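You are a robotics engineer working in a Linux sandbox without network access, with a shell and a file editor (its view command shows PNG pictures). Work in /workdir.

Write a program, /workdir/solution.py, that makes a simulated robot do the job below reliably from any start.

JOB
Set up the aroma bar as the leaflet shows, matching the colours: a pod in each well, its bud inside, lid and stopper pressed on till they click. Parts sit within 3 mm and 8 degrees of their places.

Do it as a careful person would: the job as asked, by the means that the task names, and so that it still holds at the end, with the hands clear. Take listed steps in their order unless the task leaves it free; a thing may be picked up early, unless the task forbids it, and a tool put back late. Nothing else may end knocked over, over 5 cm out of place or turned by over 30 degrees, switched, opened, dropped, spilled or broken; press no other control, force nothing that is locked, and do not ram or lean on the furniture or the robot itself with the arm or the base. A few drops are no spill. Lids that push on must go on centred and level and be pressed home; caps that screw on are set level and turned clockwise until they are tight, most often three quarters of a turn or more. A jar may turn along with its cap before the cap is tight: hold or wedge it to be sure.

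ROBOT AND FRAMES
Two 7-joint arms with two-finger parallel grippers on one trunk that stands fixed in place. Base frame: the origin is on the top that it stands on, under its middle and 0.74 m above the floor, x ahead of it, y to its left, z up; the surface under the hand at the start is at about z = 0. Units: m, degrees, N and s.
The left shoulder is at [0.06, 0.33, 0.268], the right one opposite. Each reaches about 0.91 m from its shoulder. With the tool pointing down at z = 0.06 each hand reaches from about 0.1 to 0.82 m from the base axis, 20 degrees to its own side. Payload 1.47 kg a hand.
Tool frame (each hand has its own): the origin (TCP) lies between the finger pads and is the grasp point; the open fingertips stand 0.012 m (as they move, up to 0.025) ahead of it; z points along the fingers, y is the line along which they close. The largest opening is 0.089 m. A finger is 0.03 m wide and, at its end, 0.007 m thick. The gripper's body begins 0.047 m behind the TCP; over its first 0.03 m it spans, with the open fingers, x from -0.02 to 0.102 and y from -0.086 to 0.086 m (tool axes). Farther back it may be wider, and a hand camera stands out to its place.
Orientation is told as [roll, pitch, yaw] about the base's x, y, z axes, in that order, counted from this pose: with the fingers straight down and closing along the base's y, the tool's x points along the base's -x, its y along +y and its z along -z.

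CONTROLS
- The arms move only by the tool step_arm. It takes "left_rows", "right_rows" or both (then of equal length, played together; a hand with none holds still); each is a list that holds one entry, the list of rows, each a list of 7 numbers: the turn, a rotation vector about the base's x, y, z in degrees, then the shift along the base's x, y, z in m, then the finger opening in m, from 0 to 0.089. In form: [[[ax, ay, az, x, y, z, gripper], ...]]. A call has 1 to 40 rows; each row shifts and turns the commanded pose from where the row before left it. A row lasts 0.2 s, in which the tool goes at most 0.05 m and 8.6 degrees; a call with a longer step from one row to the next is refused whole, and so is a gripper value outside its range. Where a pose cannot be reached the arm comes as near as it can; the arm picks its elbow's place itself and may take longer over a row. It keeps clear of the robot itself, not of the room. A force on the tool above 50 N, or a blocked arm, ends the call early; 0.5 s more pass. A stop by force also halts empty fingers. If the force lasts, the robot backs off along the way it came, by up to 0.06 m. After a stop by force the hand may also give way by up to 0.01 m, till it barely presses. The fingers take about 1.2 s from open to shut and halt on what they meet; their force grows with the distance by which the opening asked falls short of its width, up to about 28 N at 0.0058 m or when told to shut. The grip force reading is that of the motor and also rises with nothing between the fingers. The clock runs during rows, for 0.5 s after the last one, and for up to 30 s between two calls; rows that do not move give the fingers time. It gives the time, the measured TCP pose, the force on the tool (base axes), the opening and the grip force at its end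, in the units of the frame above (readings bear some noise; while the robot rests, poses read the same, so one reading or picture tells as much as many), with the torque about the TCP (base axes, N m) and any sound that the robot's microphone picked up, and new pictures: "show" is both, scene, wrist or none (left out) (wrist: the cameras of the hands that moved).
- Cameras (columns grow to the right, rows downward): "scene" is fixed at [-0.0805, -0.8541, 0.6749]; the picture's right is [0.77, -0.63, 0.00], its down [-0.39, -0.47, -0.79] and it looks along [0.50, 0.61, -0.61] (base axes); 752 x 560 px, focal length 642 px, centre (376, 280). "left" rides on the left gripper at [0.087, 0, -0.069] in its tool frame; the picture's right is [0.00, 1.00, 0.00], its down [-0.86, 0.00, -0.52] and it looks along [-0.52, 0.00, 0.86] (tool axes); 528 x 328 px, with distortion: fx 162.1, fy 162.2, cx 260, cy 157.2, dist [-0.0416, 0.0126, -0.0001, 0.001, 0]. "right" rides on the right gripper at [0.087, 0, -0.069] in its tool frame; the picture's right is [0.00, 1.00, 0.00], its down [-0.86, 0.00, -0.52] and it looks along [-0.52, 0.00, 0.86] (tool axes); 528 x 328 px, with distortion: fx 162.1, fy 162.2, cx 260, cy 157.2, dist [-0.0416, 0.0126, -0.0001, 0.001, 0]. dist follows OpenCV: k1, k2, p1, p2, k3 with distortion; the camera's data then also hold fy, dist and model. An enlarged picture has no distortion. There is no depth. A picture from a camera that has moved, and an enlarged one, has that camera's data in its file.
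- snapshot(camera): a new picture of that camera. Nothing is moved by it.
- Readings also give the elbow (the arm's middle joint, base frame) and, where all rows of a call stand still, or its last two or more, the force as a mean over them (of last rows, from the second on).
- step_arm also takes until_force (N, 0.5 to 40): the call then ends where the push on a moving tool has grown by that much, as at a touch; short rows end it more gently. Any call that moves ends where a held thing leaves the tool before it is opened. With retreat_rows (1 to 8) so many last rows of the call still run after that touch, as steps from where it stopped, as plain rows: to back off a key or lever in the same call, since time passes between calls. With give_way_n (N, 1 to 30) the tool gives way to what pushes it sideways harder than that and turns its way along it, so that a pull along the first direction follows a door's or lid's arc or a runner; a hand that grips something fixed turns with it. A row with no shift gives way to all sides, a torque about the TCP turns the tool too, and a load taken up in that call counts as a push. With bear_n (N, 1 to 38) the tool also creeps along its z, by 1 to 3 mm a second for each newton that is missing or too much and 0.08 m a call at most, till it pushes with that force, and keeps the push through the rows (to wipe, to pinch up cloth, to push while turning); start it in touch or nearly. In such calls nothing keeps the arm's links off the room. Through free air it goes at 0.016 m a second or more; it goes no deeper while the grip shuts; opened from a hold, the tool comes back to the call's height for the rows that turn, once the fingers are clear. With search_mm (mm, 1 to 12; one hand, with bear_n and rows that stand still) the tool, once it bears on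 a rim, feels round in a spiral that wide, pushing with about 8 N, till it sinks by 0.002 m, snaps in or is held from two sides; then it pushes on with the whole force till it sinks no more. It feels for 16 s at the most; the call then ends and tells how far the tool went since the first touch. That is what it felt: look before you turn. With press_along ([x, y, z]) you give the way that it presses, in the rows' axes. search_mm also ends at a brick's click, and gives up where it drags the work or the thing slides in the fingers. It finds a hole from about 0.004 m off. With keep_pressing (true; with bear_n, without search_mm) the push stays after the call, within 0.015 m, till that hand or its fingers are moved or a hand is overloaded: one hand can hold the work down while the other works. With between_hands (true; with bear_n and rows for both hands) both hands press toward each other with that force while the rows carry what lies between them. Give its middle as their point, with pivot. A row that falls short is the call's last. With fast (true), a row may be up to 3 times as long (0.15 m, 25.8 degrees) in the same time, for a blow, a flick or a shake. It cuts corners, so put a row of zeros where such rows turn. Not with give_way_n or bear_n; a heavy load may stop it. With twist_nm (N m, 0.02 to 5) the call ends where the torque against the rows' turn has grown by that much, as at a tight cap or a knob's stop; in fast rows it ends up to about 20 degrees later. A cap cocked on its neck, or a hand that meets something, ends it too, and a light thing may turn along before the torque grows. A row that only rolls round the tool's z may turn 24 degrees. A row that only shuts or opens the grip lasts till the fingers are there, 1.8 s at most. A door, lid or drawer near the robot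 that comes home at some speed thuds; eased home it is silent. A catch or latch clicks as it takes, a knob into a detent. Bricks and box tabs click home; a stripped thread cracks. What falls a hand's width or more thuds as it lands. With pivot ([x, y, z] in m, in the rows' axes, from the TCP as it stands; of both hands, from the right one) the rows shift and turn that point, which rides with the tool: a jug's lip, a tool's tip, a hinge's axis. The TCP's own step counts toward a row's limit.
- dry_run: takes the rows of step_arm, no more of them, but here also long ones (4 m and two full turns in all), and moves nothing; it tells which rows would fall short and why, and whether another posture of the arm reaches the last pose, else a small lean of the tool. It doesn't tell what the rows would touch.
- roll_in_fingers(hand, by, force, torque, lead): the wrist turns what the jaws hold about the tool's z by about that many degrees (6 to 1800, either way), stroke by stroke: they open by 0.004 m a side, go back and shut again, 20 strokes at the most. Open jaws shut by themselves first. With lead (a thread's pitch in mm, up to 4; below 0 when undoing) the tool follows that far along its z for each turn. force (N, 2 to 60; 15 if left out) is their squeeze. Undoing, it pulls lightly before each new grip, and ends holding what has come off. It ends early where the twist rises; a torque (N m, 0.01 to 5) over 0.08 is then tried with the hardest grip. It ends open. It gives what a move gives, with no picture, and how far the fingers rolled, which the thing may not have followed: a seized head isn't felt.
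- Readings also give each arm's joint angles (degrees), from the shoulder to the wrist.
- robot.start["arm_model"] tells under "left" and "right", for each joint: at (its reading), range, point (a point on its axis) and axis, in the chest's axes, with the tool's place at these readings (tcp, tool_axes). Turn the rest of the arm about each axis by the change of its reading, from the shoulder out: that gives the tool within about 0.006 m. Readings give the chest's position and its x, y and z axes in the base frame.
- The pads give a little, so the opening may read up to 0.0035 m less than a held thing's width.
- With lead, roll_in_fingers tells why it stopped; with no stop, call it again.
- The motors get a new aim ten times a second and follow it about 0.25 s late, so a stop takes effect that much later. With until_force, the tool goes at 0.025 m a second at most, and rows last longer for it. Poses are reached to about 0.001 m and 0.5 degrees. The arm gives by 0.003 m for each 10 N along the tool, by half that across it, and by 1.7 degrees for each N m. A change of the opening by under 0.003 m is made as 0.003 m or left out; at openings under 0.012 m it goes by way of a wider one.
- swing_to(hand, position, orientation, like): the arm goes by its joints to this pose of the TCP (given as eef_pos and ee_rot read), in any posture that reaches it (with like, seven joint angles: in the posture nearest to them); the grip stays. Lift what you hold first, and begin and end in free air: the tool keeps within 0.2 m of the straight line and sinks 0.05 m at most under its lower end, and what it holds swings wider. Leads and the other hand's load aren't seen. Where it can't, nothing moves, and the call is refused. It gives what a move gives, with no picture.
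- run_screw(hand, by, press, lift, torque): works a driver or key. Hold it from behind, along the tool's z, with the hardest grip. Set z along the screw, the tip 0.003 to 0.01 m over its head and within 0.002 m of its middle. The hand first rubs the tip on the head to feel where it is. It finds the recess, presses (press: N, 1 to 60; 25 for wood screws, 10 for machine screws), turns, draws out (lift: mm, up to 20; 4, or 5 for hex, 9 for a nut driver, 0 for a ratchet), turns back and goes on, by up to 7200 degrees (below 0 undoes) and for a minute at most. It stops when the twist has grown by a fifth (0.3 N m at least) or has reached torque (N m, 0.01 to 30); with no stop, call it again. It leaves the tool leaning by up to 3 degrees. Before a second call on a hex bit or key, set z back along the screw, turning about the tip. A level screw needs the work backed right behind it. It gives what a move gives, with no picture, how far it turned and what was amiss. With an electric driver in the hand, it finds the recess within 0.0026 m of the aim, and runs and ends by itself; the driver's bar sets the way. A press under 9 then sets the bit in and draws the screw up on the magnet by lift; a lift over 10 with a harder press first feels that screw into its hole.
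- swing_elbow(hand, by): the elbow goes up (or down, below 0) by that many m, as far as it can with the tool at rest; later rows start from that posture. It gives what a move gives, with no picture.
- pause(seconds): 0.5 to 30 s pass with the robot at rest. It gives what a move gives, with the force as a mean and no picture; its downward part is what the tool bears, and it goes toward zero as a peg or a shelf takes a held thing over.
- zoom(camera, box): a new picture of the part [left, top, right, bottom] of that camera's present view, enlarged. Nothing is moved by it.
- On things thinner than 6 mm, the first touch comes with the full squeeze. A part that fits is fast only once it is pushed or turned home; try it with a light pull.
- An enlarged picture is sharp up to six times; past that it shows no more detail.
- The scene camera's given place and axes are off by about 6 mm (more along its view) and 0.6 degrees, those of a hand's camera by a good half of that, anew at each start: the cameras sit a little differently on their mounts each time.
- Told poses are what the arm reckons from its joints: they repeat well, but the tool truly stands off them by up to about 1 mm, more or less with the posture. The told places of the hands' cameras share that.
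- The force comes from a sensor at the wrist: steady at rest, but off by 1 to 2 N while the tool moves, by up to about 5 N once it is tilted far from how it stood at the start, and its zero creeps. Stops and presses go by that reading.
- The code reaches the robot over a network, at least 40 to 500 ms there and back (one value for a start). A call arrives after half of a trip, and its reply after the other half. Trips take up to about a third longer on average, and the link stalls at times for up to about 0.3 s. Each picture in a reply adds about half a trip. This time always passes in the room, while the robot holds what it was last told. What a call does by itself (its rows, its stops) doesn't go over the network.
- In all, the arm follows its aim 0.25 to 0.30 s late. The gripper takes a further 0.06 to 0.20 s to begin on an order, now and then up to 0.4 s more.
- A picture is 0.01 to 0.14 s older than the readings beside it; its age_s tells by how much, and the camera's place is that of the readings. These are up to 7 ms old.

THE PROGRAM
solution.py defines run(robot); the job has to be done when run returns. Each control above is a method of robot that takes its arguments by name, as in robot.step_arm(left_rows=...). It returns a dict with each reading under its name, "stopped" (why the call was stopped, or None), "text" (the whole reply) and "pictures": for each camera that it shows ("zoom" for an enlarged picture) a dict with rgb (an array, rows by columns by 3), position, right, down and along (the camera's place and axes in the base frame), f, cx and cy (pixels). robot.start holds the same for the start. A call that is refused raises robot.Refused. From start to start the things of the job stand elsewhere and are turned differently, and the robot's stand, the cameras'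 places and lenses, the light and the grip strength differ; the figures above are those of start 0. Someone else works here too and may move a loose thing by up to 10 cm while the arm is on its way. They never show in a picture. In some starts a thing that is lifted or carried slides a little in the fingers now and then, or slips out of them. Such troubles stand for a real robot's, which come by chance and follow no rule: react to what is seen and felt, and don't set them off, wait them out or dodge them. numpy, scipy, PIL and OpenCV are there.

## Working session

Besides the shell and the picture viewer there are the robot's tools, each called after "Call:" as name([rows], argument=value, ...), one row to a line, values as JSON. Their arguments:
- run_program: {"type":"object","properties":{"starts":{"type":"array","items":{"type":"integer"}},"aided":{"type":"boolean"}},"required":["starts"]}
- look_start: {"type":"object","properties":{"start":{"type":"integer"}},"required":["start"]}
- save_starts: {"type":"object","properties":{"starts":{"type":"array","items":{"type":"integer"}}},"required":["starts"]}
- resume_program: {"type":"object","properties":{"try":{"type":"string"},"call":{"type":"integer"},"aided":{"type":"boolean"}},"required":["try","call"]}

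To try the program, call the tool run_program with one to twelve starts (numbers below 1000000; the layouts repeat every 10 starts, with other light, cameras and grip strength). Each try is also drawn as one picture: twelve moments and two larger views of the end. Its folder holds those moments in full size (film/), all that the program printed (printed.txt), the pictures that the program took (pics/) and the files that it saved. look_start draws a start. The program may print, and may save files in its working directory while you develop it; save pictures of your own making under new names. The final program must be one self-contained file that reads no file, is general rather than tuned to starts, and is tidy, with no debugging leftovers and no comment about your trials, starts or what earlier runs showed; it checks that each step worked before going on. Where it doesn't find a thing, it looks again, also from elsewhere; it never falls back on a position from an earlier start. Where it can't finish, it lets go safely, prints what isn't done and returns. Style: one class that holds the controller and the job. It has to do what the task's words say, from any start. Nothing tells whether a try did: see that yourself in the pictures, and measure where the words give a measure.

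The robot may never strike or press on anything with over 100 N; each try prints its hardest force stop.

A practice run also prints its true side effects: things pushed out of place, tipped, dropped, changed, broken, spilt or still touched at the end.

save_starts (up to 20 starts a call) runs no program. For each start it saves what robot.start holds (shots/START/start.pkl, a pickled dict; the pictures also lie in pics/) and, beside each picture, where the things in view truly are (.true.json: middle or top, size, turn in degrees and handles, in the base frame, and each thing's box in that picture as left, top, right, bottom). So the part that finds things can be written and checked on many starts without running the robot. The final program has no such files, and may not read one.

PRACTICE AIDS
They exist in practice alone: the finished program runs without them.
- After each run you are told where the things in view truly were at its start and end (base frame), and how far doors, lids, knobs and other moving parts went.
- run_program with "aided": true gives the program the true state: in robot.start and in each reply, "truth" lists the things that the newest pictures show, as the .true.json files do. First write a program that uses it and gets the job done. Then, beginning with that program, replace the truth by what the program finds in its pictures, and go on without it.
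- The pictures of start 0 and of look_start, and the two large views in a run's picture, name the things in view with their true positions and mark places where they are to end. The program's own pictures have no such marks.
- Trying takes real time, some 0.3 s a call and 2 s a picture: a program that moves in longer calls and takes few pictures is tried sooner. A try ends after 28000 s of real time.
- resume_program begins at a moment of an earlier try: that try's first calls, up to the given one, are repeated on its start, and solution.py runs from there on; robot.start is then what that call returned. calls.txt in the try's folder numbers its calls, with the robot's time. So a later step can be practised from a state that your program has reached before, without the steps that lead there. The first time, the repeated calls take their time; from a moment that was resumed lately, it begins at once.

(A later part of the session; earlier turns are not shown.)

```bash
cd /workdir && sed -n 330,760p solution.py
```

```text
                               links[..., 2] - radii], 1).min(1)

    def best_choice(self, hand, stages, start=None, extra=0.0):
        """The cheapest of several ways to pass through some stages, or None.

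        A stage is (TCPs, tool frames, opening, the part that may be touched), one pose a choice.
        """
        cost = np.zeros(len(stages[0][0])) + extra
        if start is None:
            start = self.joints(hand)
            cost += 0.0 if hand == self.hand else 0.6
        for tcps, frames, opening, without in stages:
            joints, strain = self.postures(hand, tcps, frames)
            gap = self.clearance(hand, joints, tcps, frames, self.hand_balls(opening), without)
            cost += strain + np.where(gap > 0, 2 * np.maximum(0, 1 - gap / 0.015), np.inf)
            cost += np.abs(joints - start).max(1) / 240
            for posture in self.shunned[hand]:
                cost += 2 * np.exp(-(np.abs((joints - posture) / JOINT_SPREAD).max(1)) ** 2)
            start = joints
            if not np.isfinite(cost).any():
                return None
        best = int(np.argmin(cost))
        return Record(hand=hand, index=best, cost=cost[best], joints=joints[best],
                      poses=[(tcps[best], frames[best]) for tcps, frames, _, _ in stages])

    @staticmethod
    def cheapest(choices):
        return min(filter(None, choices), key=lambda choice: choice.cost, default=None)

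    def safe_height(self):
        """The height above which fingers and loads pass over all but the leaflet."""
        tops = [part.shape.seat + part.shape.half for part in self.parts if part.placed]
        return max(tops + [0.05]) + 0.012

    # ---------------------------------------------------------------- moving

    def tool_pose(self, hand):
        turned = Rotation.from_euler("xyz", self.state[f"{hand}_ee_rot"], degrees=True).as_matrix()
        return np.array(self.state[f"{hand}_eef_pos"]), turned @ TOOL_DOWN

    def joints(self, hand):
        return np.array(self.state[f"{hand}_joint angles"])

    def reading(self, name):
        return np.array(self.state[f"{self.hand}_{name}"])

    def take_reply(self, reply, target):
        """Keeps a move's readings, raises if the load is lost, and tells why the move ended early."""
        self.state.update(reply)
        for sound in re.findall("snap|click|pop", str(reply.get("heard"))):
            self.clicked = sound != "pop"
        ended = reply["stopped"] or ("out of reach" if "out of reach" in reply["text"] else "")
        self.aim[self.hand] = self.reading("eef_pos") if ended else np.array(target, float)
        if self.held and not self.holds(self.held.part):
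            part, self.held = self.held.part, None
            part.pose = Record(centre=np.append(self.reading("eef_pos")[:2], part.shape.half), axis=UP)
            raise RuntimeError("it slipped out of the fingers")
        return ended

    def holds(self, part):
        """Whether a part is between the fingers; the light grip on a bud may have to be seen instead of felt."""
        if part.kind != "bud":
            return self.reading("width") > self.opening[self.hand] + 0.003
        if self.reading("grip_force") > BUD_FORCE:
            return True
        tcp, frame = self.tool_pose(self.hand)
        gap = tcp + self.rings([(0.003, self.tip_length(BUD_GRIP) - 0.002)], 12) @ frame.T
        return np.nanmean(self.sample(self.look(gap.mean(0), 0.03), part.layer, gap)) > 0.12

    def set_opening(self, opening):
        self.opening[self.hand] = opening = float(np.clip(opening, 0, FULL_OPENING))
        reply = self.robot.step_arm(**{f"{self.hand}_rows": [[[0, 0, 0, 0, 0, 0, opening]]]})
        self.take_reply(reply, self.aim[self.hand])

    def shift(self, target, stride=0.02, **stops):
        """Moves the tool straight to a point and tells why it ended early, if it did."""
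        for _ in range(3):
            way = target - self.aim[self.hand]
            count = int(np.clip(np.ceil(np.linalg.norm(way) / stride), 1, 40))
            rows = [[0, 0, 0, *(way / count).tolist(), self.opening[self.hand]]] * count
            ended = self.take_reply(self.robot.step_arm(**{f"{self.hand}_rows": [rows]}, **stops), target)
            if "left the tool" not in ended:
                break
        return ended

    def glide(self, tcp, joints):
        """Plays a joint swing as rows, which may pass closer to the robot itself than a swing may."""
        _, _, tcps, frames = self.chain(self.hand, np.linspace(self.joints(self.hand), joints, 41))
        turns = Rotation.from_matrix(frames[1:] @ frames[:-1].transpose(0, 2, 1)).as_rotvec(degrees=True)
        shifts = np.diff(tcps + np.linspace(self.aim[self.hand] - tcps[0], tcp - tcps[-1], 41), axis=0)
        rows = np.c_[turns, shifts, np.full(40, self.opening[self.hand])]
        return self.robot.step_arm(**{f"{self.hand}_rows": [rows.tolist()]}, until_force=15)

    def swing(self, tcp, frame, joints):
        orientation = Rotation.from_matrix(frame @ TOOL_DOWN).as_euler("xyz", degrees=True)
        for _ in range(3):
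            try:
                reply = self.robot.swing_to(hand=self.hand, position=tcp.tolist(),
                                            orientation=orientation.tolist(), like=joints.tolist())
            except self.robot.Refused:
                reply = self.glide(tcp, joints)
            ended = self.take_reply(reply, tcp)
            if "left the tool" not in ended:
                break
        if ended:
            raise RuntimeError(f"the arm was stopped on its way ({ended})")
        self.trail[self.hand].append((tcp, frame, joints))

    def load_balls(self):
        """The balls of the hand as it is now, with what it holds."""
        balls = self.hand_balls(max(self.opening[self.hand], float(self.reading("width"))))
        return np.vstack([balls, self.part_balls(self.held.part, self.held)]) if self.held else balls

    def lifted(self, tcps, frames, balls, least=0.0):
        """The TCPs raised until all the balls are at a safe height, and by at least so much."""
        lowest = (tcps[..., 2:] + frames[..., 2, :] @ balls[:, :3].T - balls[:, 3]).min(-1)
        return tcps + np.multiply.outer(np.maximum(self.safe_height() - lowest, least), UP)

    def rise(self, least=0.0):
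        tcp, frame = self.aim[self.hand], self.tool_pose(self.hand)[1]
        target = self.lifted(tcp, frame, self.load_balls(), least)
        if target[2] > tcp[2] + 0.002:
            self.shift(target)

    def leg(self, start, end):
        """Short joint swings, at an even climb, from one (TCP, frame, joints) to another; None if blocked."""
        count = int(np.ceil(max(np.linalg.norm(end[0] - start[0]) / 0.3, abs(end[2][0] - start[2][0]) / 60, 1)))
        stops = [end]
        if count > 1:
            _, _, tcps, frames = self.chain(self.hand, np.linspace(start[2], end[2], count + 1)[1:-1])
            tcps[:, 2] = np.linspace(start[0][2], end[0][2], count + 1)[1:-1]
            joints, strain = self.postures(self.hand, tcps, frames)
            if not np.isfinite(strain).all():
                return None
            stops = list(zip(tcps, frames, joints)) + stops
        corners = [start[2]] + [stop[2] for stop in stops]
        path = np.vstack([np.linspace(a, b, int(np.abs(b - a).max() / 2.5) + 3) for a, b in zip(corners, corners[1:])])
        _, _, tcps, frames = self.chain(self.hand, path)
        balls = self.load_balls()
        gap = self.clearance(self.hand, path, tcps, frames, balls, self.held and self.held.part)
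        too_low = (self.lifted(tcps, frames, balls) - tcps)[:, 2]
        clear = gap.min() > min(0.008, gap[0] - 0.003, max(gap[-1], 0) - 0.003)
        return stops if clear and too_low.max() < max(too_low[0], too_low[-1]) + 0.008 else None

    def detours(self, tcp, frame):
        """Free poses (TCP, frame, joints) above a pose, at other reaches and toward the front, to go round things."""
        foot = self.arms[self.hand].point[0] * [1, 1, 0]
        outward = self.unit((tcp - foot) * [1, 1, 0])
        level = self.tool_frame(self.heading_of(frame[:, 1]) - 90)
        poses = []
        for swung, reach in product((0, 20, 50), (self.apart(tcp, foot), 0.225, 0.3, 0.42, 0.6)):
            turned = self.turn(UP, -swung * np.sign(outward[1]))
            for height, held in ((tcp[2] + 0.005, frame), (tcp[2] + 0.05, frame), (0.2, level), (HIGH, level)):
                poses.append((foot + turned @ outward * reach + height * UP, turned @ held))
        tcps, frames = map(np.array, zip(*poses))
        joints, strain = self.postures(self.hand, tcps, frames)
        gap = self.clearance(self.hand, joints, tcps, frames, self.load_balls(), self.held and self.held.part)
        return [pose for pose, free in zip(zip(tcps, frames, joints), np.isfinite(strain) & (gap > 0.005)) if free]

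    def route(self, start, end):
        """The stops of the shortest clear way from one (TCP, frame, joints) to another."""
        if direct := self.leg(start, end):
            return direct
        nodes = [start, end] + self.detours(*start[:2]) + self.detours(*end[:2]) + self.trail[self.hand][-12:]
        tcps = np.array([node[0] for node in nodes]) * [1, 1, 2]
        lengths = 0.05 + np.linalg.norm(tcps - tcps[:, None], axis=2)
        ways, untried = {0: []}, np.full(lengths.shape, np.inf)
        untried[0, 2:] = lengths[0, 2:]
        while 1 not in ways and np.isfinite(untried).any():
            before, index = np.unravel_index(np.argmin(untried + lengths[1]), untried.shape)
            if stops := self.leg(nodes[before], nodes[index]):
                ways[index] = ways[before] + stops
                untried[index] = untried[before, index] + lengths[index]
                untried[:, list(ways)] = np.inf
            untried[before, index] = np.inf
        if 1 not in ways:
            raise RuntimeError("there is no clear way for the arm")
        return ways[1]

    def travel(self, tcp, frame):
        """Takes the working hand to a pose in free air; a pose that it fails to get to is shunned from then on."""
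        self.rise()
        end = (tcp, frame, self.postures(self.hand, tcp[None], frame[None])[0][0])
        try:
            for stop in self.route((*self.tool_pose(self.hand), self.joints(self.hand)), end):
                self.swing(*stop)
        except self.troubles:
            self.shunned[self.hand].append(end[2])
            raise

    def outward_pose(self, hand, bearing, reach, pitch):
        """A high pose of a hand, camera outward; bearings count toward the arm's own side."""
        bearing *= HANDS[hand]
        tcp = self.arms[hand].point[0] * [1, 1, 0] + self.turn(UP, bearing) @ [reach, 0, HIGH]
        return tcp, self.tool_frame(bearing + 180, pitch)

    def park(self):
        self.travel(*self.outward_pose(self.hand, *PARKED))

    def use(self, hand):
        """Makes this the working hand, once the other is out of its way."""
        if self.hand not in (None, hand):
            self.park()
        self.hand = hand

    # ---------------------------------------------------------------- pictures

    @staticmethod
    def picture_axes(picture):
        return np.column_stack([picture["right"], picture["down"], picture["along"]])

    def look(self, point=None, radius=None):
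        """An enlarged picture of the surroundings of a point, or of all that lies ahead of the fingers."""
        lens = self.lenses[self.hand]
        if point is None:
            half = lens.size / 3
            middle = np.array([lens.size[0] / 2, 0])
        else:
            tcp, frame = self.tool_pose(self.hand)
            local = lens.axes.T @ (frame.T @ (point - tcp) - lens.place)
            flat = local[:2] / local[2]
            spread = flat @ flat
            middle = lens.middle + lens.f * flat * (1 + lens.radial[0] * spread + lens.radial[1] * spread ** 2)
            half = lens.size * min(lens.f * radius * np.sqrt(1 + spread) / local[2] / lens.size[1], 0.5)
        middle = np.clip(middle, half, lens.size - half)
        box = np.round(np.r_[middle - half, middle + half]).astype(int).tolist()
        return self.view_of(self.hand, self.robot.zoom(camera=self.hand, box=box)["pictures"]["zoom"])

    def view_of(self, hand, picture):
        rgb = cv2.GaussianBlur(np.asarray(picture["rgb"], np.float32) / 255, (0, 0), 0.7)
        return Record(hand=hand, place=np.array(picture["position"]), axes=self.picture_axes(picture),
                      f=picture["f"], middle=np.array([picture["cx"], picture["cy"]]) - 0.5,
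                      size=np.array(rgb.shape[1::-1]), rgb=rgb, layers={})

    def balance_colours(self, views):
        """Takes a camera's colour cast from the nearly grey pixels of its views of the table."""
        pixels = np.vstack([view.rgb[::4, ::4].reshape(-1, 3) for view in views])
        grey = pixels[pixels.min(1) > np.maximum(0.7 * pixels.max(1), 0.1)]
        if len(grey):
            self.gains[views[0].hand] = np.median(grey[:, 1:2] / grey, 0)

    def layer(self, view, name):
        """Each pixel's hue or grain, or how much it has of a colour, of whiteness or of fine detail."""
        if name not in view.layers:
            hue, saturation, value = cv2.split(cv2.cvtColor(view.rgb * self.gains[view.hand], cv2.COLOR_RGB2HSV))
            if name == "white":
                layer = np.log(value * (1 - saturation) + 0.05)
            elif name == "hue":
                layer = hue
            elif name == "grain":
                fine, coarse = (cv2.GaussianBlur(value, (0, 0), sigma) + 0.05 for sigma in (1.5, 6))
                layer = np.log(fine / coarse)
            elif name == "detail":
                layer = cv2.morphologyEx(np.log(value + 0.1), cv2.MORPH_GRADIENT, np.ones((3, 3), np.uint8))
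            else:
                middle, width, weight = HUES[name]
                off = np.abs((hue - middle + 180) % 360 - 180)
                layer = np.clip(3 * (1 - off / width), 0, 1) * weight * saturation * value / (value + 0.06)
            view.layers[name] = layer.astype(np.float32)
        return view.layers[name]

    def camera(self, view):
        """Place and axes of the camera that took a view, its mounting error allowed for."""
        error = self.mount_error[view.hand]
        return view.place + view.axes @ error[:3], view.axes @ cv2.Rodrigues(error[3:])[0]

    def project(self, view, points):
        """Pixels of points, and whether each lies in the picture."""
        place, axes = self.camera(view)
        local = (points - place) @ axes
        pixels = view.middle + view.f * local[..., :2] / np.maximum(local[..., 2:], 0.01)
        return pixels, (local[..., 2] > 0.01) & ((pixels >= 0) & (pixels <= view.size - 1)).all(-1)

    def sample(self, view, name, points):
        """A layer's values at points of the room; NaN outside the picture."""
        pixels, seen = self.project(view, points)
        index = np.rint(pixels * seen[..., None]).astype(np.int32)
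        return np.where(seen, self.layer(view, name)[index[..., 1], index[..., 0]], np.nan)

    # ---------------------------------------------------------------- fitting outlines

    def pieces(self, part, eye):
        """Convex pieces that, painted in turn, show a part's colour to an eye at this place in its frame.

        Each is its points, how much of the colour behind shows through it, and how much it adds.
        """
        if part.kind == "label":
            corners = np.array([(x, y, 0) for x, y in product((-1, 1), repeat=2)]) * [*LABEL_HALF, 0]
            return [(corners + [WELLS[part.colour], LABEL_Y, PLINTH_TOP], 0, 1)]
        pieces = [(self.rings(profile), 0, 1) for profile in part.shape.outline]
        if part.kind == "lid":
            pieces.append((self.rings([(LID_WINDOW, part.shape.half if eye[2] > 0 else LID_UNDERSIDE)]), 0.1, 0))
        if part.kind == "pod" and eye[2] > POD_GLASS[0][1]:
            pieces.append((self.rings(POD_GLASS), 0.4, 0))
            if eye[2] > part.shape.half:
                mirrored = 0.7 * self.unit(eye)[2] ** 4
                pieces.append((self.rings([(POD_BORE, part.shape.half)]), (1 - mirrored) / 0.4, mirrored))
        return pieces

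    def paint(self, view, part, centre, frame):
        """How a part should look: a patch of the picture, its corner, and each piece's outline (room, picture)."""
        eye = (view.place - centre) @ frame
        pieces, outlines = self.pieces(part, eye), []
        for points, _, _ in pieces:
            points = points @ frame.T + centre
            pixels = self.project(view, points)[0].astype(np.float32)
            hull = cv2.convexHull(pixels, returnPoints=False)[:, 0]
            outlines.append((points[hull], pixels[hull]))
        rim = int(np.clip(0.005 * view.f / np.linalg.norm(eye), 3, 40))
        pixels = np.vstack([pixels for _, pixels in outlines])
        low = np.clip(pixels.min(0) - rim, 0, view.size - 1).astype(int)
        high = np.clip(pixels.max(0) + rim + 1, low + 1, view.size).astype(int)
        patch = np.zeros((high - low)[::-1], np.float32)
        for (_, kept, added), (_, pixels) in zip(pieces, outlines):
            polygon = np.rint((pixels - low) * 8).astype(np.int32)
            inside = cv2.fillConvexPoly(np.zeros(patch.shape, np.uint8), polygon, 1, shift=3) > 0
            patch[inside] = patch[inside] * kept + added
        return Record(patch=patch, low=low, high=high, rim=rim, outlines=outlines)

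    @staticmethod
    def drop(image, spots, normals):
        """How much an image's value falls across each spot, going along its normal."""
        before, after = (cv2.remap(image, (spots + way * normals).astype(np.float32), None, cv2.INTER_LINEAR,
                                   borderMode=cv2.BORDER_REPLICATE) for way in (-1.5, 1.5))
        return before - after

    def edges(self, view, part, centre, frame, span):
        """Looks across a part's expected edges, up to span either way, for where the colour changes.

        Gives points on the edges, the direction in the room that moves each across its edge, how
        far along that the edge was seen, and how clear it is (0 to 1).
        """
        place, axes = self.camera(view)
        painted = self.paint(view, part, centre, frame)
        scale = view.f / max((painted.outlines[0][0].mean(0) - place) @ axes[:, 2], 0.02)
        points, normals = [], []
        for corners, pixels in painted.outlines:
            sides = np.roll(pixels, -1, 0) - pixels
            run = np.r_[0, np.cumsum(np.linalg.norm(sides, axis=1) + 1e-6)]
            count = int(np.clip(run[-1] / scale / 0.0015, 12, 72))
            at = np.interp((np.arange(count) + 0.5) / count * run[-1], run, np.arange(len(run)))
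            side, share = at.astype(int), at[:, None] % 1
            points.append(corners[side] * (1 - share) + np.roll(corners, -1, 0)[side] * share)
            normals.append(self.unit(sides[side] @ [[0, -1], [1, 0]]))
        points, normals = np.vstack(points), np.vstack(normals)
        spots, seen = self.project(view, points)
        expected = self.drop(painted.patch, spots[:, None] - painted.low, normals[:, None])
        seen &= np.abs(expected[:, 0]) > 0.3
        normals *= np.sign(expected)
        steps = np.linspace(-1, 1, 33) * (span * scale + 2)
        lines = spots[:, None] + steps[:, None] * normals[:, None]
        drop = np.maximum(self.drop(self.layer(view, part.layer), lines, normals[:, None]), 0)
        peak = np.argmax(drop * (1 - 0.6 * np.linspace(-1, 1, 33) ** 2), 1)
        near = drop ** 4 * (np.abs(steps - steps[peak, None]) < 2.5) + 1e-12
        offsets = (near * steps).sum(1) / near.sum(1) * ((points - place) @ axes[:, 2]) / view.f
        across = np.c_[normals, -(normals * (spots - view.middle)).sum(1) / view.f] @ axes.T
        strength = drop[np.arange(len(peak)), peak] / np.maximum(np.abs(expected[:, 0]), 0.5)
        clarity = np.clip((strength - 0.05) / 0.08, 0, 1)
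        return [values[seen] for values in (points, across, offsets, clarity)]

    def fit(self, views, parts, centre, frame, slack, spans=SPANS, calibrate=False):
        """Fits the edges of parts that share one pose to views.

        slack is how far the pose may be off: along x, y, z (m) and about x, y, z (degrees). With
        calibrate, the working hand's camera mounting is fitted too. Gives middle, frame and, for
        each view, the share of the outline that lies on an edge.
        """
        prior = np.r_[slack[:3], np.radians(slack[3:]), [0.004] * 3, [0.008] * 3] * np.repeat([1, calibrate], 6)
        prior = 1 / np.maximum(prior, 1e-7) ** 2
        roughness = 0.0015 if parts[0].kind == "bud" else 0.0004
        moved = np.r_[np.zeros(6), self.mount_error[self.hand] if calibrate else np.zeros(6)]
        for span in spans:
            slopes, misses, clarities, limits = [], [], [], []
            for view in views:
                place, axes = self.camera(view)
                edges = [self.edges(view, part, centre, frame, span) for part in parts]
                points, across, miss, clarity = map(np.concatenate, zip(*edges))
                slopes.append(np.c_[across, np.cross(points - centre, across),
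                                    -across @ axes, -np.cross(points - place, across) @ axes])
                misses.append(miss)
                clarities.append(clarity)
                limits.append(roughness + 0.7 * np.linalg.norm(centre - place) / view.f)
            slope, miss, clarity = np.vstack(slopes), np.concatenate(misses), np.concatenate(clarities)
            step = np.zeros(12)
            for width in (span, span / 2, span / 4):
                weight = clarity / (1 + ((miss - slope @ step) / max(width, roughness)) ** 2) ** 2 / 0.001 ** 2
                step = np.linalg.solve(slope.T * weight @ slope + np.diag(prior),
                                       slope.T @ (weight * miss) - prior * moved)
            moved += step
            centre, frame = centre + step[:3], cv2.Rodrigues(step[3:6])[0] @ frame
            if calibrate:
                self.mount_error[self.hand] = moved[6:].copy()
        shares = [np.sum(clarity * np.exp(-0.5 * ((miss - slope @ step) / limit) ** 2)) / max(len(miss), 20)
                  for slope, miss, clarity, limit in zip(slopes, misses, clarities, limits)]
        return centre, frame, np.array(shares)

    def overlap(self, view, part, centre, frame):
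        """How well a part's colour fills its shape and stays out of the surroundings (0 to 1)."""
        painted = self.paint(view, part, centre, frame)
        (left, top), (right, bottom), patch = painted.low, painted.high, painted.patch
        if patch.max() < 0.9:
            return 0.0
        own, kindred = (self.layer(view, name)[top:bottom, left:right] for name in (part.layer, part.colour))
        around = cv2.distanceTransform((patch == 0).astype(np.uint8), cv2.DIST_L2, 3) <= painted.rim
        full = max(np.percentile(own[patch > 0.9], 60), 0.25)
        seen = np.clip(1.4 * np.where(patch > 0, own, np.maximum(own, kindred)) / full - 0.2, 0, 1) * around
        cut_off = min(1.3 * np.count_nonzero(patch) / (cv2.contourArea(painted.outlines[0][1]) + 1), 1)
        return cut_off * np.minimum(seen, patch).sum() / np.maximum(seen, patch).sum()

    # ---------------------------------------------------------------- finding things

    def probes(self, name, inset):
        """Pairs of points on a flat thing, as (layer, points where it is high, points where it is low)."""
        def border(x, y, z=0.0):
            long, short = np.linspace(-0.85, 0.85, 6), (-0.6, 0.0, 0.6)
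            spots = [(t, s) for s in (-1, 1) for t in long] + [(s, t) for s in (-1, 1) for t in short]
            return np.c_[np.array(spots) * [x, y], np.full(len(spots), z)], np.c_[np.trunc(spots), np.zeros(len(spots))]

        if name == "plinth":
            pairs = []
            for colour, x in WELLS.items():
                label, out = border(*LABEL_HALF)
                label, out = label[::2] + [x, LABEL_Y, PLINTH_TOP], out[::2]
                well, beside = (self.rings([(radius, PLINTH_TOP)], 4) @ self.turn(UP, 45) + [x, WELL_Y, 0]
                                for radius in (0.018, 0.045))
                pairs.append((colour, np.r_[label - 0.003 * out, well], np.r_[label + 0.004 * out, beside]))
            return pairs
        if name == "leaflet":
            lean = self.turn([1, 0, 0], 90 - LEAFLET_LEAN)
            edge, out = border(LEAFLET_HALF, LEAFLET_FACE / 2)
            edge, out = (edge + [0, LEAFLET_FACE / 2, 0]) @ lean.T, out @ lean.T
```

```bash
cd /workdir && sed -n 760,1180p solution.py
```

```text
            edge, out = (edge + [0, LEAFLET_FACE / 2, 0]) @ lean.T, out @ lean.T
            return [("white", edge - inset * out, edge + inset * out)]
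        x, y, z = SLABS[name]
        edge, out = border(x, y, 2 * z)
        if name == "dish":
            return [("detail", edge - 0.002 * out, edge + 0.012 * out)]
        return [("wood", edge - inset * out, edge + (inset + 0.004) * out)]

    def find_flat(self, name, views, spots, yaws):
        """The pose (x, y, yaw) of the plinth, dish, block or leaflet that fits best, and its score."""
        def scores(poses, inset):
            frames, total, seen = self.turn(UP, poses[:, 2]).transpose(0, 2, 1), 0.0, 0.0
            origins = (poses * [1, 1, 0])[:, None]
            pairs = self.probes(name, inset)
            for layer, high, low in pairs:
                high, low = high @ frames + origins, low @ frames + origins
                for view in views:
                    contrast = np.clip((self.sample(view, layer, high) - self.sample(view, layer, low)) / 0.3, -1, 1)
                    total = total + np.nansum(contrast, 1) / contrast.shape[1] / len(pairs)
                    seen = seen + np.isfinite(contrast).mean(1) / len(pairs)
            return total / (seen + 0.15 * len(views))

        poses = np.array([(x, y, yaw) for (x, y), yaw in product(spots, yaws)])
        rough = np.concatenate([scores(chunk, 0.02) for chunk in np.array_split(poses, len(poses) // 4000 + 1)])
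        poses = poses[np.argsort(-rough)[:24]]
        moves = np.array(list(product((0, -1, 1), repeat=3))) * [1, 1, 350]
        for step in (0.012, 0.008, 0.006, 0.004, 0.003, 0.002, 0.001):
            trials = poses[:, None] + moves * step
            score = scores(trials.reshape(-1, 3), max(1.3 * step, 0.005)).reshape(len(poses), -1)
            poses = trials[np.arange(len(poses)), score.argmax(1)]
        return poses[score.max(1).argmax()], score.max()

    @staticmethod
    def grid(middle, half, step):
        """Spots (x, y) in a rectangle."""
        xs, ys = (np.arange(-h, h + step / 2, step) for h in np.broadcast_to(half, 2))
        return np.array(list(product(xs, ys))) + middle[:2]

    def fit_plinth(self, views, pose, calibrate=False):
        """The plinth's pose fitted to its labels, and the share of their outlines seen in each view."""
        spans = (0.008, 0.006, 0.004, 0.003, 0.002, 0.0015)
        centre, frame, shares = self.fit(views, list(self.labels.values()), pose * [1, 1, 0], self.turn(UP, pose[2]),
                                         (0.02, 0.02, 0, 0, 0, 10), spans, calibrate)
        return np.append(centre[:2], pose[2] + self.heading_of(self.turn(UP, -pose[2]) @ frame[:, 0])), shares

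    def track_plinth(self):
        """Finds the plinth again, from where the hand is or else from above, and tells whether either has moved."""
        old, labels = self.flats["plinth"], self.on_flat("plinth", [0, -0.02, PLINTH_TOP])
        view = self.look(labels, 0.13)
        pose, (share,) = self.fit_plinth([view], old)
        moved = self.apart(pose, old) + 0.1 * abs(np.radians(pose[2] - old[2]))
        trust = share * self.unit(view.place - labels)[2]
        if moved < 0.006 - 0.003 * trust and share > 0.2:
            self.flats["plinth"] = old + 0.6 * trust ** 2 * (pose - old)
            return False
        if trust < 0.45:
            choice = self.viewpoint(self.hand, labels, 15, 0.22)
            if choice:
                self.travel(*choice.poses[0])
            views = [self.look(labels, 0.25)]
            pose, _ = self.find_flat("plinth", views, self.grid(old, 0.13, 0.01), old[2] + np.arange(-45, 46, 5))
            pose, (share,) = self.fit_plinth(views, pose)
            if share < 0.3:
                raise RuntimeError("the plinth is not where it was")
        self.flats["plinth"] = pose
        return True

    def blobs(self, views, layer, smallest, largest, height):
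        """Places where a patch of one colour and of about this size is seen, those that most views agree on first."""
        rays = []
        for view in views:
            place, axes = self.camera(view)
            mask = (cv2.blur(self.layer(view, layer), (3, 3)) > 0.17).astype(np.uint8)
            for contour in cv2.findContours(mask, cv2.RETR_EXTERNAL, cv2.CHAIN_APPROX_SIMPLE)[0]:
                middle, sides, _ = cv2.minAreaRect(contour)
                way = axes @ np.append((middle - view.middle) / view.f, 1)
                depth = (height - place[2]) / min(way[2], -0.1)
                if min(sides) > 3 and smallest < max(sides) * depth / view.f < largest:
                    rays.append((view, place, self.unit(way), place + depth * way))
        places = [ray[3] for ray in rays]
        for (view_a, a, along_a, _), (view_b, b, along_b, _) in combinations(rays, 2):
            if view_a is not view_b and along_a @ along_b < 0.98:
                s, t = np.linalg.lstsq(np.c_[along_a, -along_b], b - a, rcond=None)[0]
                on_a, on_b = a + s * along_a, b + t * along_b
                if np.linalg.norm(on_a - on_b) < 0.015 and -0.015 < on_a[2] < 0.1:
                    places.append((on_a + on_b) / 2)
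        misses = np.array([np.linalg.norm(np.cross(places - place, way), axis=1) for _, place, way, _ in rays])
        votes, found = np.exp(-(misses / 0.01) ** 2) * (misses < 0.015), []
        while votes.any():
            best = votes.sum(0).argmax()
            reach = min(self.apart(places[best], arm.point[0]) for arm in self.arms.values())
            if reach < 0.9 and places[best][0] > TABLE[0, 0] - TABLE[1, 0] - 0.03:
                found.append(Record(centre=places[best], votes=votes[:, best].sum()))
            votes[votes[:, best] > 0] = 0
        return found

    def support_gap(self, part, centre, axis):
        """How far a part in this pose would hang over (or sink into) the surface under it."""
        levels = [0.0]
        for middle, frame, half in self.solids(part):
            level = middle[2] + (half[-1] if abs(frame[2, 2]) > 0.7 else half[0])
            if level < centre[2] and self.distance(np.append(centre[:2], middle[2]), [(middle, frame, half)]) < 0:
                levels.append(level)
        return centre[2] - self.rest_height(part, axis) - max(levels)

    def match(self, part, views, centre, axis, slack, spans=SPANS):
        """A part's pose fitted from a guess, with a score from 0 to 1."""
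        centre, frame, shares = self.fit(views, [part], centre, self.frame_of(axis), slack, spans)
        scores = [np.sqrt(share * self.overlap(view, part, centre, frame)) for view, share in zip(views, shares)]
        return Record(centre=centre, axis=frame[:, 2], score=np.mean(scores))

    def settle(self, part, views, pose):
        """The pose made level and set on its support, if it is close to that and fits as well so."""
        tilt = 90 * np.round(self.tilt_of(pose.axis) / 90)
        axis = self.axis_of(self.heading_of(pose.axis), tilt)
        gap = self.support_gap(part, pose.centre, axis)
        if abs(tilt - self.tilt_of(pose.axis)) < 25 and abs(gap) < 0.006:
            rested = self.match(part, views, pose.centre - gap * UP, axis, (0.01, 0.01, 0, 0, 0, 20))
            if rested.score > pose.score - 0.08:
                return Record(centre=rested.centre, axis=rested.axis, score=max(rested.score, pose.score))
        doubt = min(abs(self.support_gap(part, pose.centre, pose.axis)) * 15, 0.1)
        sunk = max(0, self.rest_height(part, pose.axis) - pose.centre[2] - 0.005)
        return Record(centre=pose.centre, axis=pose.axis, score=pose.score - 0.02 - doubt - 15 * sunk)

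    def stray_colour(self, view, part):
        """Each pixel's evidence for a part: high where its colour shows and no other known thing accounts for it."""
        known, covered = np.zeros((2, *view.rgb.shape[:2]), np.uint8)
        things = [(self.labels[part.colour], self.on_flat("plinth", [0, 0, 0]), self.turn(UP, self.flats["plinth"][2])),
                  (self.wells[part.colour], self.seat_of(self.sibling(part, "pod")).centre, np.eye(3))]
        things += [(other, pose.centre, self.frame_of(pose.axis)) for other, pose in self.known_poses(part)]
        for thing, centre, frame in things:
            for index, (_, pixels) in enumerate(self.paint(view, thing, centre, frame).outlines):
                polygon = np.rint(pixels).astype(np.int32)
                cv2.fillConvexPoly(covered, polygon, int(thing.kind in KINDS))
                if thing.colour == part.colour:
                    is_window = (thing.kind, index) == ("lid", 1)
                    cv2.fillConvexPoly(known, polygon, int(not is_window))
        known = cv2.dilate(known, np.ones((3, 3), np.uint8))
        return np.where(self.layer(view, part.layer) > 0.35, 1 - 0.75 * known, 0.6 * covered - 1)

    def strays(self, part, views):
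        """The spot (in a list) near its place where a dropped part seems to lie against other things of its colour."""
        seat = self.seat_of(part).centre
        views = [view for view in views if self.project(view, seat + self.rings([(0, 0), (0.06, 0)], 8))[1].any()]
        if not (part.handled and views):
            return []
        spots, levels = np.pad(self.grid(seat, 0.09, 0.003), ((0, 0), (0, 1))), np.arange(0, 0.09, 0.002)
        solid = self.distance(spots[:, None] + np.outer(levels, UP), self.solids(part)) < 0.0005
        spots[:, 2] = (solid * levels).max(1) + min(part.shape.half, 0.01)
        radii = np.interp((0.4, 0.8), (0, 1), (LID_WINDOW * (part.kind == "lid"), part.shape.radius))
        points = spots[:, None] + self.rings(product(radii, (-0.003, 0.003)), 10)
        for view in views:
            view.layers["stray"] = self.stray_colour(view, part)
        scores = np.average([np.nan_to_num(self.sample(view, "stray", points)).mean(1) for view in views], 0,
                            [self.unit(view.place - seat)[2] ** 6 for view in views])
        return [spots[scores.argmax()]] if scores.max() > 0.3 else []

    def guesses(self, part, views):
        """For each patch of a part's colour and size: its middle for each way up that the part may lie."""
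        shape = part.shape
        coloured = np.mean([shape.outline[0][0][1], shape.outline[0][-1][1]])
        size = 2 * max(shape.radius, shape.half)
        headings = np.arange(0, 180 if part.kind == "bud" else 360, 45.0)
        axes = [UP, -UP, *self.turn(UP, headings)[:, :, 0]]
        spots = [blob.centre for blob in self.blobs(views, part.layer, 0.55 * size, 1.9 * size, 0.012)
                 if not self.is_print(blob.centre)]
        return [[(spot - coloured * axis, axis) for axis in axes] for spot in self.strays(part, views) + spots]

    def close_fits(self, part, views):
        """The poses that a loose part may have in close views, whichever way up it lies."""
        found = []
        resting = [(pose.centre, way * pose.axis) for pose in self.sightings(part, views)[:2] for way in (1, -1)]
        for guesses in filter(None, [resting] + self.guesses(part, views)[:3]):
            poses = [self.match(part, views, centre, axis, (0.02, 0.02, 0.02, 15, 15, 30)) for centre, axis in guesses]
            least = max(max(pose.score for pose in poses) - 0.15, 0.3)
            found += [self.settle(part, views, pose) for pose in poses if pose.score > least]
        return [Record(**vars(pose), seated=False) for pose in found
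                if pose.score > (0.48 if self.is_at_plinth(pose.centre) else 0.52) and not self.is_print(pose.centre)]

    def find_part(self, part, views):
        """The best fitting pose of a loose part where its look-alike does not fit better; None if it is unseen."""
        rivals = self.close_fits(self.sibling(part, LOOK_ALIKES[part.kind]), views)
        found = [pose for pose in self.close_fits(part, views) if not any(
            rival.score > pose.score and self.apart(rival.centre, pose.centre) < part.shape.radius for rival in rivals)]
        return max(found, key=lambda pose: pose.score, default=None)

    def sightings(self, part, views):
        """Resting poses that a part seems to have in distant views, each judged on its own."""
        found = []
        for guesses in self.guesses(part, views)[:10]:
            spot = guesses[0][0]
            showing = sorted((view for view in views if self.project(view, spot)[1]),
                             key=lambda view: np.linalg.norm(view.place - spot))[:5]
            wanted, poses = (len(showing) + 1) // 2, []
            for centre, axis in guesses[:1] + guesses[2:6] if part.kind not in CLICKING else guesses[:1]:
                centre = centre - self.support_gap(part, centre, axis) * UP
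                fits = [self.match(part, [view], centre, axis, (0.008, 0.008, 0, 0, 0, 30), (0.009, 0.005, 0.002))
                        for view in showing if self.overlap(view, part, centre, self.frame_of(axis)) > 0.1]
                fits = sorted(fits, key=lambda fit: -fit.score)[:wanted]
                if fits:
                    score = sum(fit.score * abs(fit.axis @ fits[0].axis) for fit in fits) / (wanted + 0.2)
                    poses.append(Record(centre=np.mean([fit.centre for fit in fits], 0), axis=fits[0].axis,
                                        score=score - abs(self.tilt_of(axis) - part.shape.tilt) / 600))
            found += sorted(poses, key=lambda pose: -pose.score)[:1]
        return sorted((pose for pose in found if pose.score > 0.3), key=lambda pose: -pose.score)

    def is_print(self, spot):
        """Whether a patch of colour there is a picture on the leaflet, or a well or label of the plinth."""
        x, y, z = self.in_flat("leaflet", spot)
        if abs(x) < LEAFLET_HALF and z * np.tan(np.radians(LEAFLET_LEAN)) - 0.006 < y < 0.3:
            return True
        return self.is_at_plinth(spot) and z < PLINTH_TOP + 0.004

    def survey(self, sought=None):
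        """Looks the whole table over with both hands, from other places than the last time, and maps it."""
        views, sidestep = [], next(self.sidesteps)
        for hand in sorted(HANDS, key=lambda hand: hand != self.hand):
            self.use(hand)
            self.rise()
            self.set_opening(0.014)
            for bearing, reach, pitch in LOOKOUTS:
                with suppress(*self.troubles):
                    self.travel(*self.outward_pose(hand, bearing + sidestep, reach, pitch))
                views.append(self.look())
            self.balance_colours(views[-len(LOOKOUTS):][:3])
        self.map_flats(views)
        self.calibrated = {hand for hand in self.calibrated if self.mount_error[hand].any()}
        self.use(min(HANDS, key=lambda hand: self.apart(self.flats["plinth"], self.arms[hand].point[0])))
        self.calibrate()
        loose = [part for part in self.parts if not part.placed]
        claimed = self.gather_leads(views, loose)
        for part in loose:
            if part is not sought:
                part.pose = claimed.get(part.name, part.pose)
        self.map_rest(views)

    def map_flats(self, views):
        """Finds the plinth and the leaflet in distant views."""
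        middles = [blob.centre[:2] for blob in self.blobs(views, "orange", 0.03, 0.15, PLINTH_TOP)[:12]]
        spots = np.vstack([self.grid(middle, 0.04, 0.02) for middle in middles] or [self.grid(*TABLE, 0.025)])
        for name, spots, yaws in (("plinth", spots, np.arange(0, 360, 8)),
                                  ("leaflet", self.grid(*TABLE, 0.025), np.arange(-200, 21, 8))):
            pose, score = self.find_flat(name, views, spots, yaws)
            if score > 0.15:
                self.flats[name] = pose
            elif name not in self.flats:
                raise RuntimeError(f"the {name} was not found")

    def gather_leads(self, views, parts):
        """Lists for each of these parts where it may be, best first.

        Gives, by name, each part's best place among those that no other part of its colour fits better.
        """
        claims, claimed = [], {part.name: part.pose for part in self.parts if part.pose and not part.placed}
        for part in parts:
            claimed.pop(part.name, None)
            part.leads = self.sightings(part, views)
            for pose in part.leads:
                pose.score -= 0.1 * sum(self.apart(pose.centre, spot) < 0.02 for spot in part.missed_at)
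                pose.score += 0.15 * bool(part.pose and self.apart(pose.centre, part.pose.centre) < 0.12)
                claims.append((part, pose))
        for part, pose in sorted(claims, key=lambda claim: -claim[1].score - 10 * claim[0].shape.radius):
            rivals = [other for other in self.parts if other.colour == part.colour and other.name in claimed]
            if any(self.apart(pose.centre, claimed[other.name].centre) < 0.85 * (other.shape.radius + part.shape.radius)
                   for other in rivals):
                pose.score -= 0.4
            else:
                claimed.setdefault(part.name, pose)
        for part in parts:
            part.leads.sort(key=lambda pose: -pose.score)
        return claimed

    def map_rest(self, views):
        """Finds the block, the dish and whatever else the fingers have to keep clear of."""
        buds = [part.pose.centre for part in self.parts if part.kind == "bud" and part.pose and not part.placed]
        near = self.flats.get("dish", np.median(buds or [TABLE[0]], 0))
        for name, spots, step in (("block", self.grid(*TABLE, 0.025), 20), ("dish", self.grid(near, 0.1, 0.008), 6)):
            pose, score = self.find_flat(name, views, spots, np.arange(0, 180, step))
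            if score > 0.1:
                self.flats[name] = pose
        self.clutter = []
        for colour in WELLS:
            for blob in self.blobs(views, colour, 0.04, 0.13, 0.03):
                foot = np.append(blob.centre[:2], 0.003)
                if blob.votes > 1.3 and self.distance(foot, self.solids()) > 0.02 and not self.is_print(foot):
                    self.clutter.append(foot[:2])
        if self.table is None:
            known = [part.pose.centre[:2] for part in self.parts if part.pose]
            known += [pose[:2] for pose in self.flats.values()] + [arm.point[0, :2] for arm in self.arms.values()]
            self.table = cv2.convexHull(np.array(known, np.float32))

    def viewpoint(self, hand, point, angle, height, yaws=YAWS, part=None, first=None):
        """The cheapest pose that shows a point from about this angle off the vertical, or None.

        After a first viewpoint, it is one with enough parallax, and turned alike if possible.
        """
        lens, best = self.lenses[hand], None
        radius = part.shape.radius + 0.004 if part else 0.02
        start = 1.5 * (radius + max(POD_RIM - point[2], 0) * (point[2] > PLINTH_TOP + 0.01))
        yaws, slants, extras = np.array(list(product(yaws, (0, -14, 14), (0, 0.06)))).T
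        for pitch in (0, 15, -15, 30, -30):
            frames = self.tool_frame(yaws, pitch)
            low = self.lifted(np.tile(point, (len(yaws), 1)), frames, self.hand_balls(FULL_OPENING), height)
            sights = frames @ self.turn([0, 1, 0], -np.clip(angle + slants + pitch, 0, 56 if first else 38)) @ UP
            rise = low[:, 2] + extras + (frames @ lens.place)[:, 2] - point[2]
            tcps = point + sights * (rise / sights[:, 2])[:, None] - frames @ lens.place
            line = point - sights[:, None] * np.linspace(start, 0.2, 18)[:, None]
            gap = self.distance(line, self.solids(part) + self.robot_solids()).min(1)
            hidden, cramped = np.clip(1 - gap / radius, 0, 2), np.maximum(self.arms[hand].point[0, 0] - tcps[:, 0], 0)
            cost = 5 * hidden + 30 * cramped + abs(pitch) / 10 + np.abs(slants) / 5 + 50 * extras
            if first:
                turned = np.linalg.norm(frames - first.poses[0][1], axis=(1, 2))
                cost += np.where(sights @ first.sight < 0.96, turned, np.inf)
            choice = self.best_choice(hand, [(tcps, frames, FULL_OPENING, None)], first and first.joints, cost)
            if choice:
                choice.sight = sights[choice.index]
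                best = self.cheapest([best, choice])
            if best and best.cost < 2:
                break
        return best

    def fit_mount(self, views):
        """Fits the plinth and the working hand's camera mounting to views; tells whether all of them agree.

        Each view on its own shows the plinth shifted by the camera's offset, which gives a first guess.
        """
        old = self.flats["plinth"]
        self.mount_error[self.hand] = error = np.zeros(6)
        rough, _ = self.find_flat("plinth", views[-1:], self.grid(old, 0.12, 0.01), old[2] + np.arange(-40, 41, 5))
        spots = self.grid(rough, 0.03, 0.01)
        seen = np.array([self.find_flat("plinth", [view], spots, rough[2:])[0] for view in views])
        slopes = np.array([view.axes[:2, :2] for view in views])
        slope, miss = np.vstack(slopes.mean(0) - slopes), (seen - seen.mean(0))[:, :2].ravel()
        error[:2] = np.linalg.solve(slope.T @ slope + 0.1 * np.eye(2), slope.T @ miss)
        pose, shares = self.fit_plinth(views, seen.mean(0) + [*slopes.mean(0) @ error[:2], 0], calibrate=True)
        self.flats["plinth"] = pose if shares.min() > 0.45 else rough
        return shares.min() > 0.45

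    def calibrate(self):
        """Finds how the working hand's camera sits on its mount, from views of the plinth from all sides."""
        if self.hand in self.calibrated:
            return
        self.set_opening(FULL_OPENING)
        for _ in range(3):
            labels = [self.on_flat("plinth", [x, LABEL_Y, PLINTH_TOP]) for x in WELLS.values()]
            outward = self.heading_of(labels[1] - self.arms[self.hand].point[0]) + 180
            views = []
            for turned, height in ((-120, 0.1), (-40, 0.17), (40, 0.09), (120, 0.15)):
                yaws = outward + turned + np.array([0.0, -15, 15, -30, 30])
                choices = (self.viewpoint(self.hand, labels[index], 18, height, yaws) for index in (1, 0, 2))
                if choice := next(filter(None, choices), None):
                    with suppress(*self.troubles):
                        self.travel(*choice.poses[0])
                        views.append(self.look(labels[1], 0.12))
            if len(views) > 1 and self.fit_mount(views):
                break
            self.mount_error[self.hand] = np.zeros(6)
        self.calibrated.add(self.hand)

    def inspect(self, part, angles, height, radius, preferred=None):
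        """Two views, at these angles off the vertical, of the surroundings of where a part is thought to be."""
        for _ in range(5):
            pairs = []
            for hand in HANDS:
                first = self.viewpoint(hand, part.pose.centre, angles[0], height, part=part)
                second = first and self.viewpoint(hand, part.pose.centre, angles[1], height, part=part, first=first)
                if second:
                    pairs.append(Record(hand=hand, poses=first.poses + second.poses,
                                        cost=first.cost + second.cost + 3 * (hand != preferred)))
            pair = self.cheapest(pairs)
            if not pair:
                break
            with suppress(*self.troubles):
                self.hover(pair, FULL_OPENING)
                view = self.look(part.pose.centre, radius)
                self.travel(*pair.poses[1])
                return [view, self.look(part.pose.centre, radius)]
        return []

    def is_near_seat(self, part):
        return self.apart(part.pose.centre, self.seat_of(part).centre) < 0.025

    def pod_in_well(self, part, views):
        """The pose of a pod in its well, level or caught on the edge; None if the well is empty."""
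        seat = self.seat_of(part).centre
        sunk = Record(**dict(vars(part), shape=Record(half=part.shape.half, outline=[SUNK_FOOT])))
        empty = self.match(self.wells[part.colour], views, seat, UP, (0.001, 0.001, 0.002, 0, 0, 0))
        level = self.match(sunk, views, seat, UP, (0.001, 0.001, 0, 0, 0, 0), SPANS[1:])
        caught = [self.match(part, views, seat + 0.0004 * tilt * UP, self.axis_of(heading, tilt),
                             (0.003, 0.003, 0, 0, 0, 15), SPANS[1:]) for heading, tilt in product(YAWS[::3], (12, 17))]
        pose = max([level] + caught, key=lambda pose: pose.score)
        pose.seated = pose is level
        return pose if pose.score > max(empty.score - 0.08, 0.45) else None

    def cap_on_seat(self, part, views):
        """The pose of a lid or stopper that is seen at its place, and whether it is centred and level there."""
        seat = self.seat_of(part).centre
        pose = self.match(part, views, seat + 0.001 * UP, UP, (0.004, 0.004, 0.004, 20, 20, 0))
        pose.seated = (self.apart(pose.centre, seat) < 0.003 and abs(pose.centre[2] - seat[2]) < 0.0038
                       and self.tilt_of(pose.axis) < (4 if part.kind == "lid" else 22))
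        return pose if pose.score > (0.45 if pose.seated else 0.55) else None

    def bud_in_pod(self, part, views):
        """Where a bud is inside its pod, and whether it lies low enough for the lid; None if the pod is empty.

        The bud differs from the pod's floor in hue; its height is where its grain matches in both views.
        """
        flat = self.grid(np.zeros(2), 0.021, 0.0005).reshape(85, 85, 2)
        points = np.dstack([flat, np.zeros(flat.shape[:2])]) + self.seat_of(part).centre
        inside = np.linalg.norm(flat, axis=2) < 0.0205
        pod_hue, bud_hue = HUES[part.colour][0], HUES[part.layer][0]
        hue = ((self.sample(views[0], "hue", points) - pod_hue + 180) % 360 - 180) * np.sign(bud_hue - pod_hue)
        hue = cv2.medianBlur(np.nan_to_num(hue).astype(np.float32), 5)
        floor, bud = np.percentile(hue[inside], (25, 88))
        patch = inside & (hue > (floor + bud) / 2)
        patch = cv2.morphologyEx(patch.astype(np.uint8), cv2.MORPH_OPEN, np.ones((7, 7))) > 0
        if bud - floor < 4.5 or patch.sum() < 400:
            return None
        sight, rises = self.camera(views[0])[0] - points, np.arange(0, 0.032, 0.001)
        levels = points + np.multiply.outer(rises, sight / sight[..., 2:])
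        first = np.nan_to_num(self.sample(views[0], "grain", points)) * patch
```

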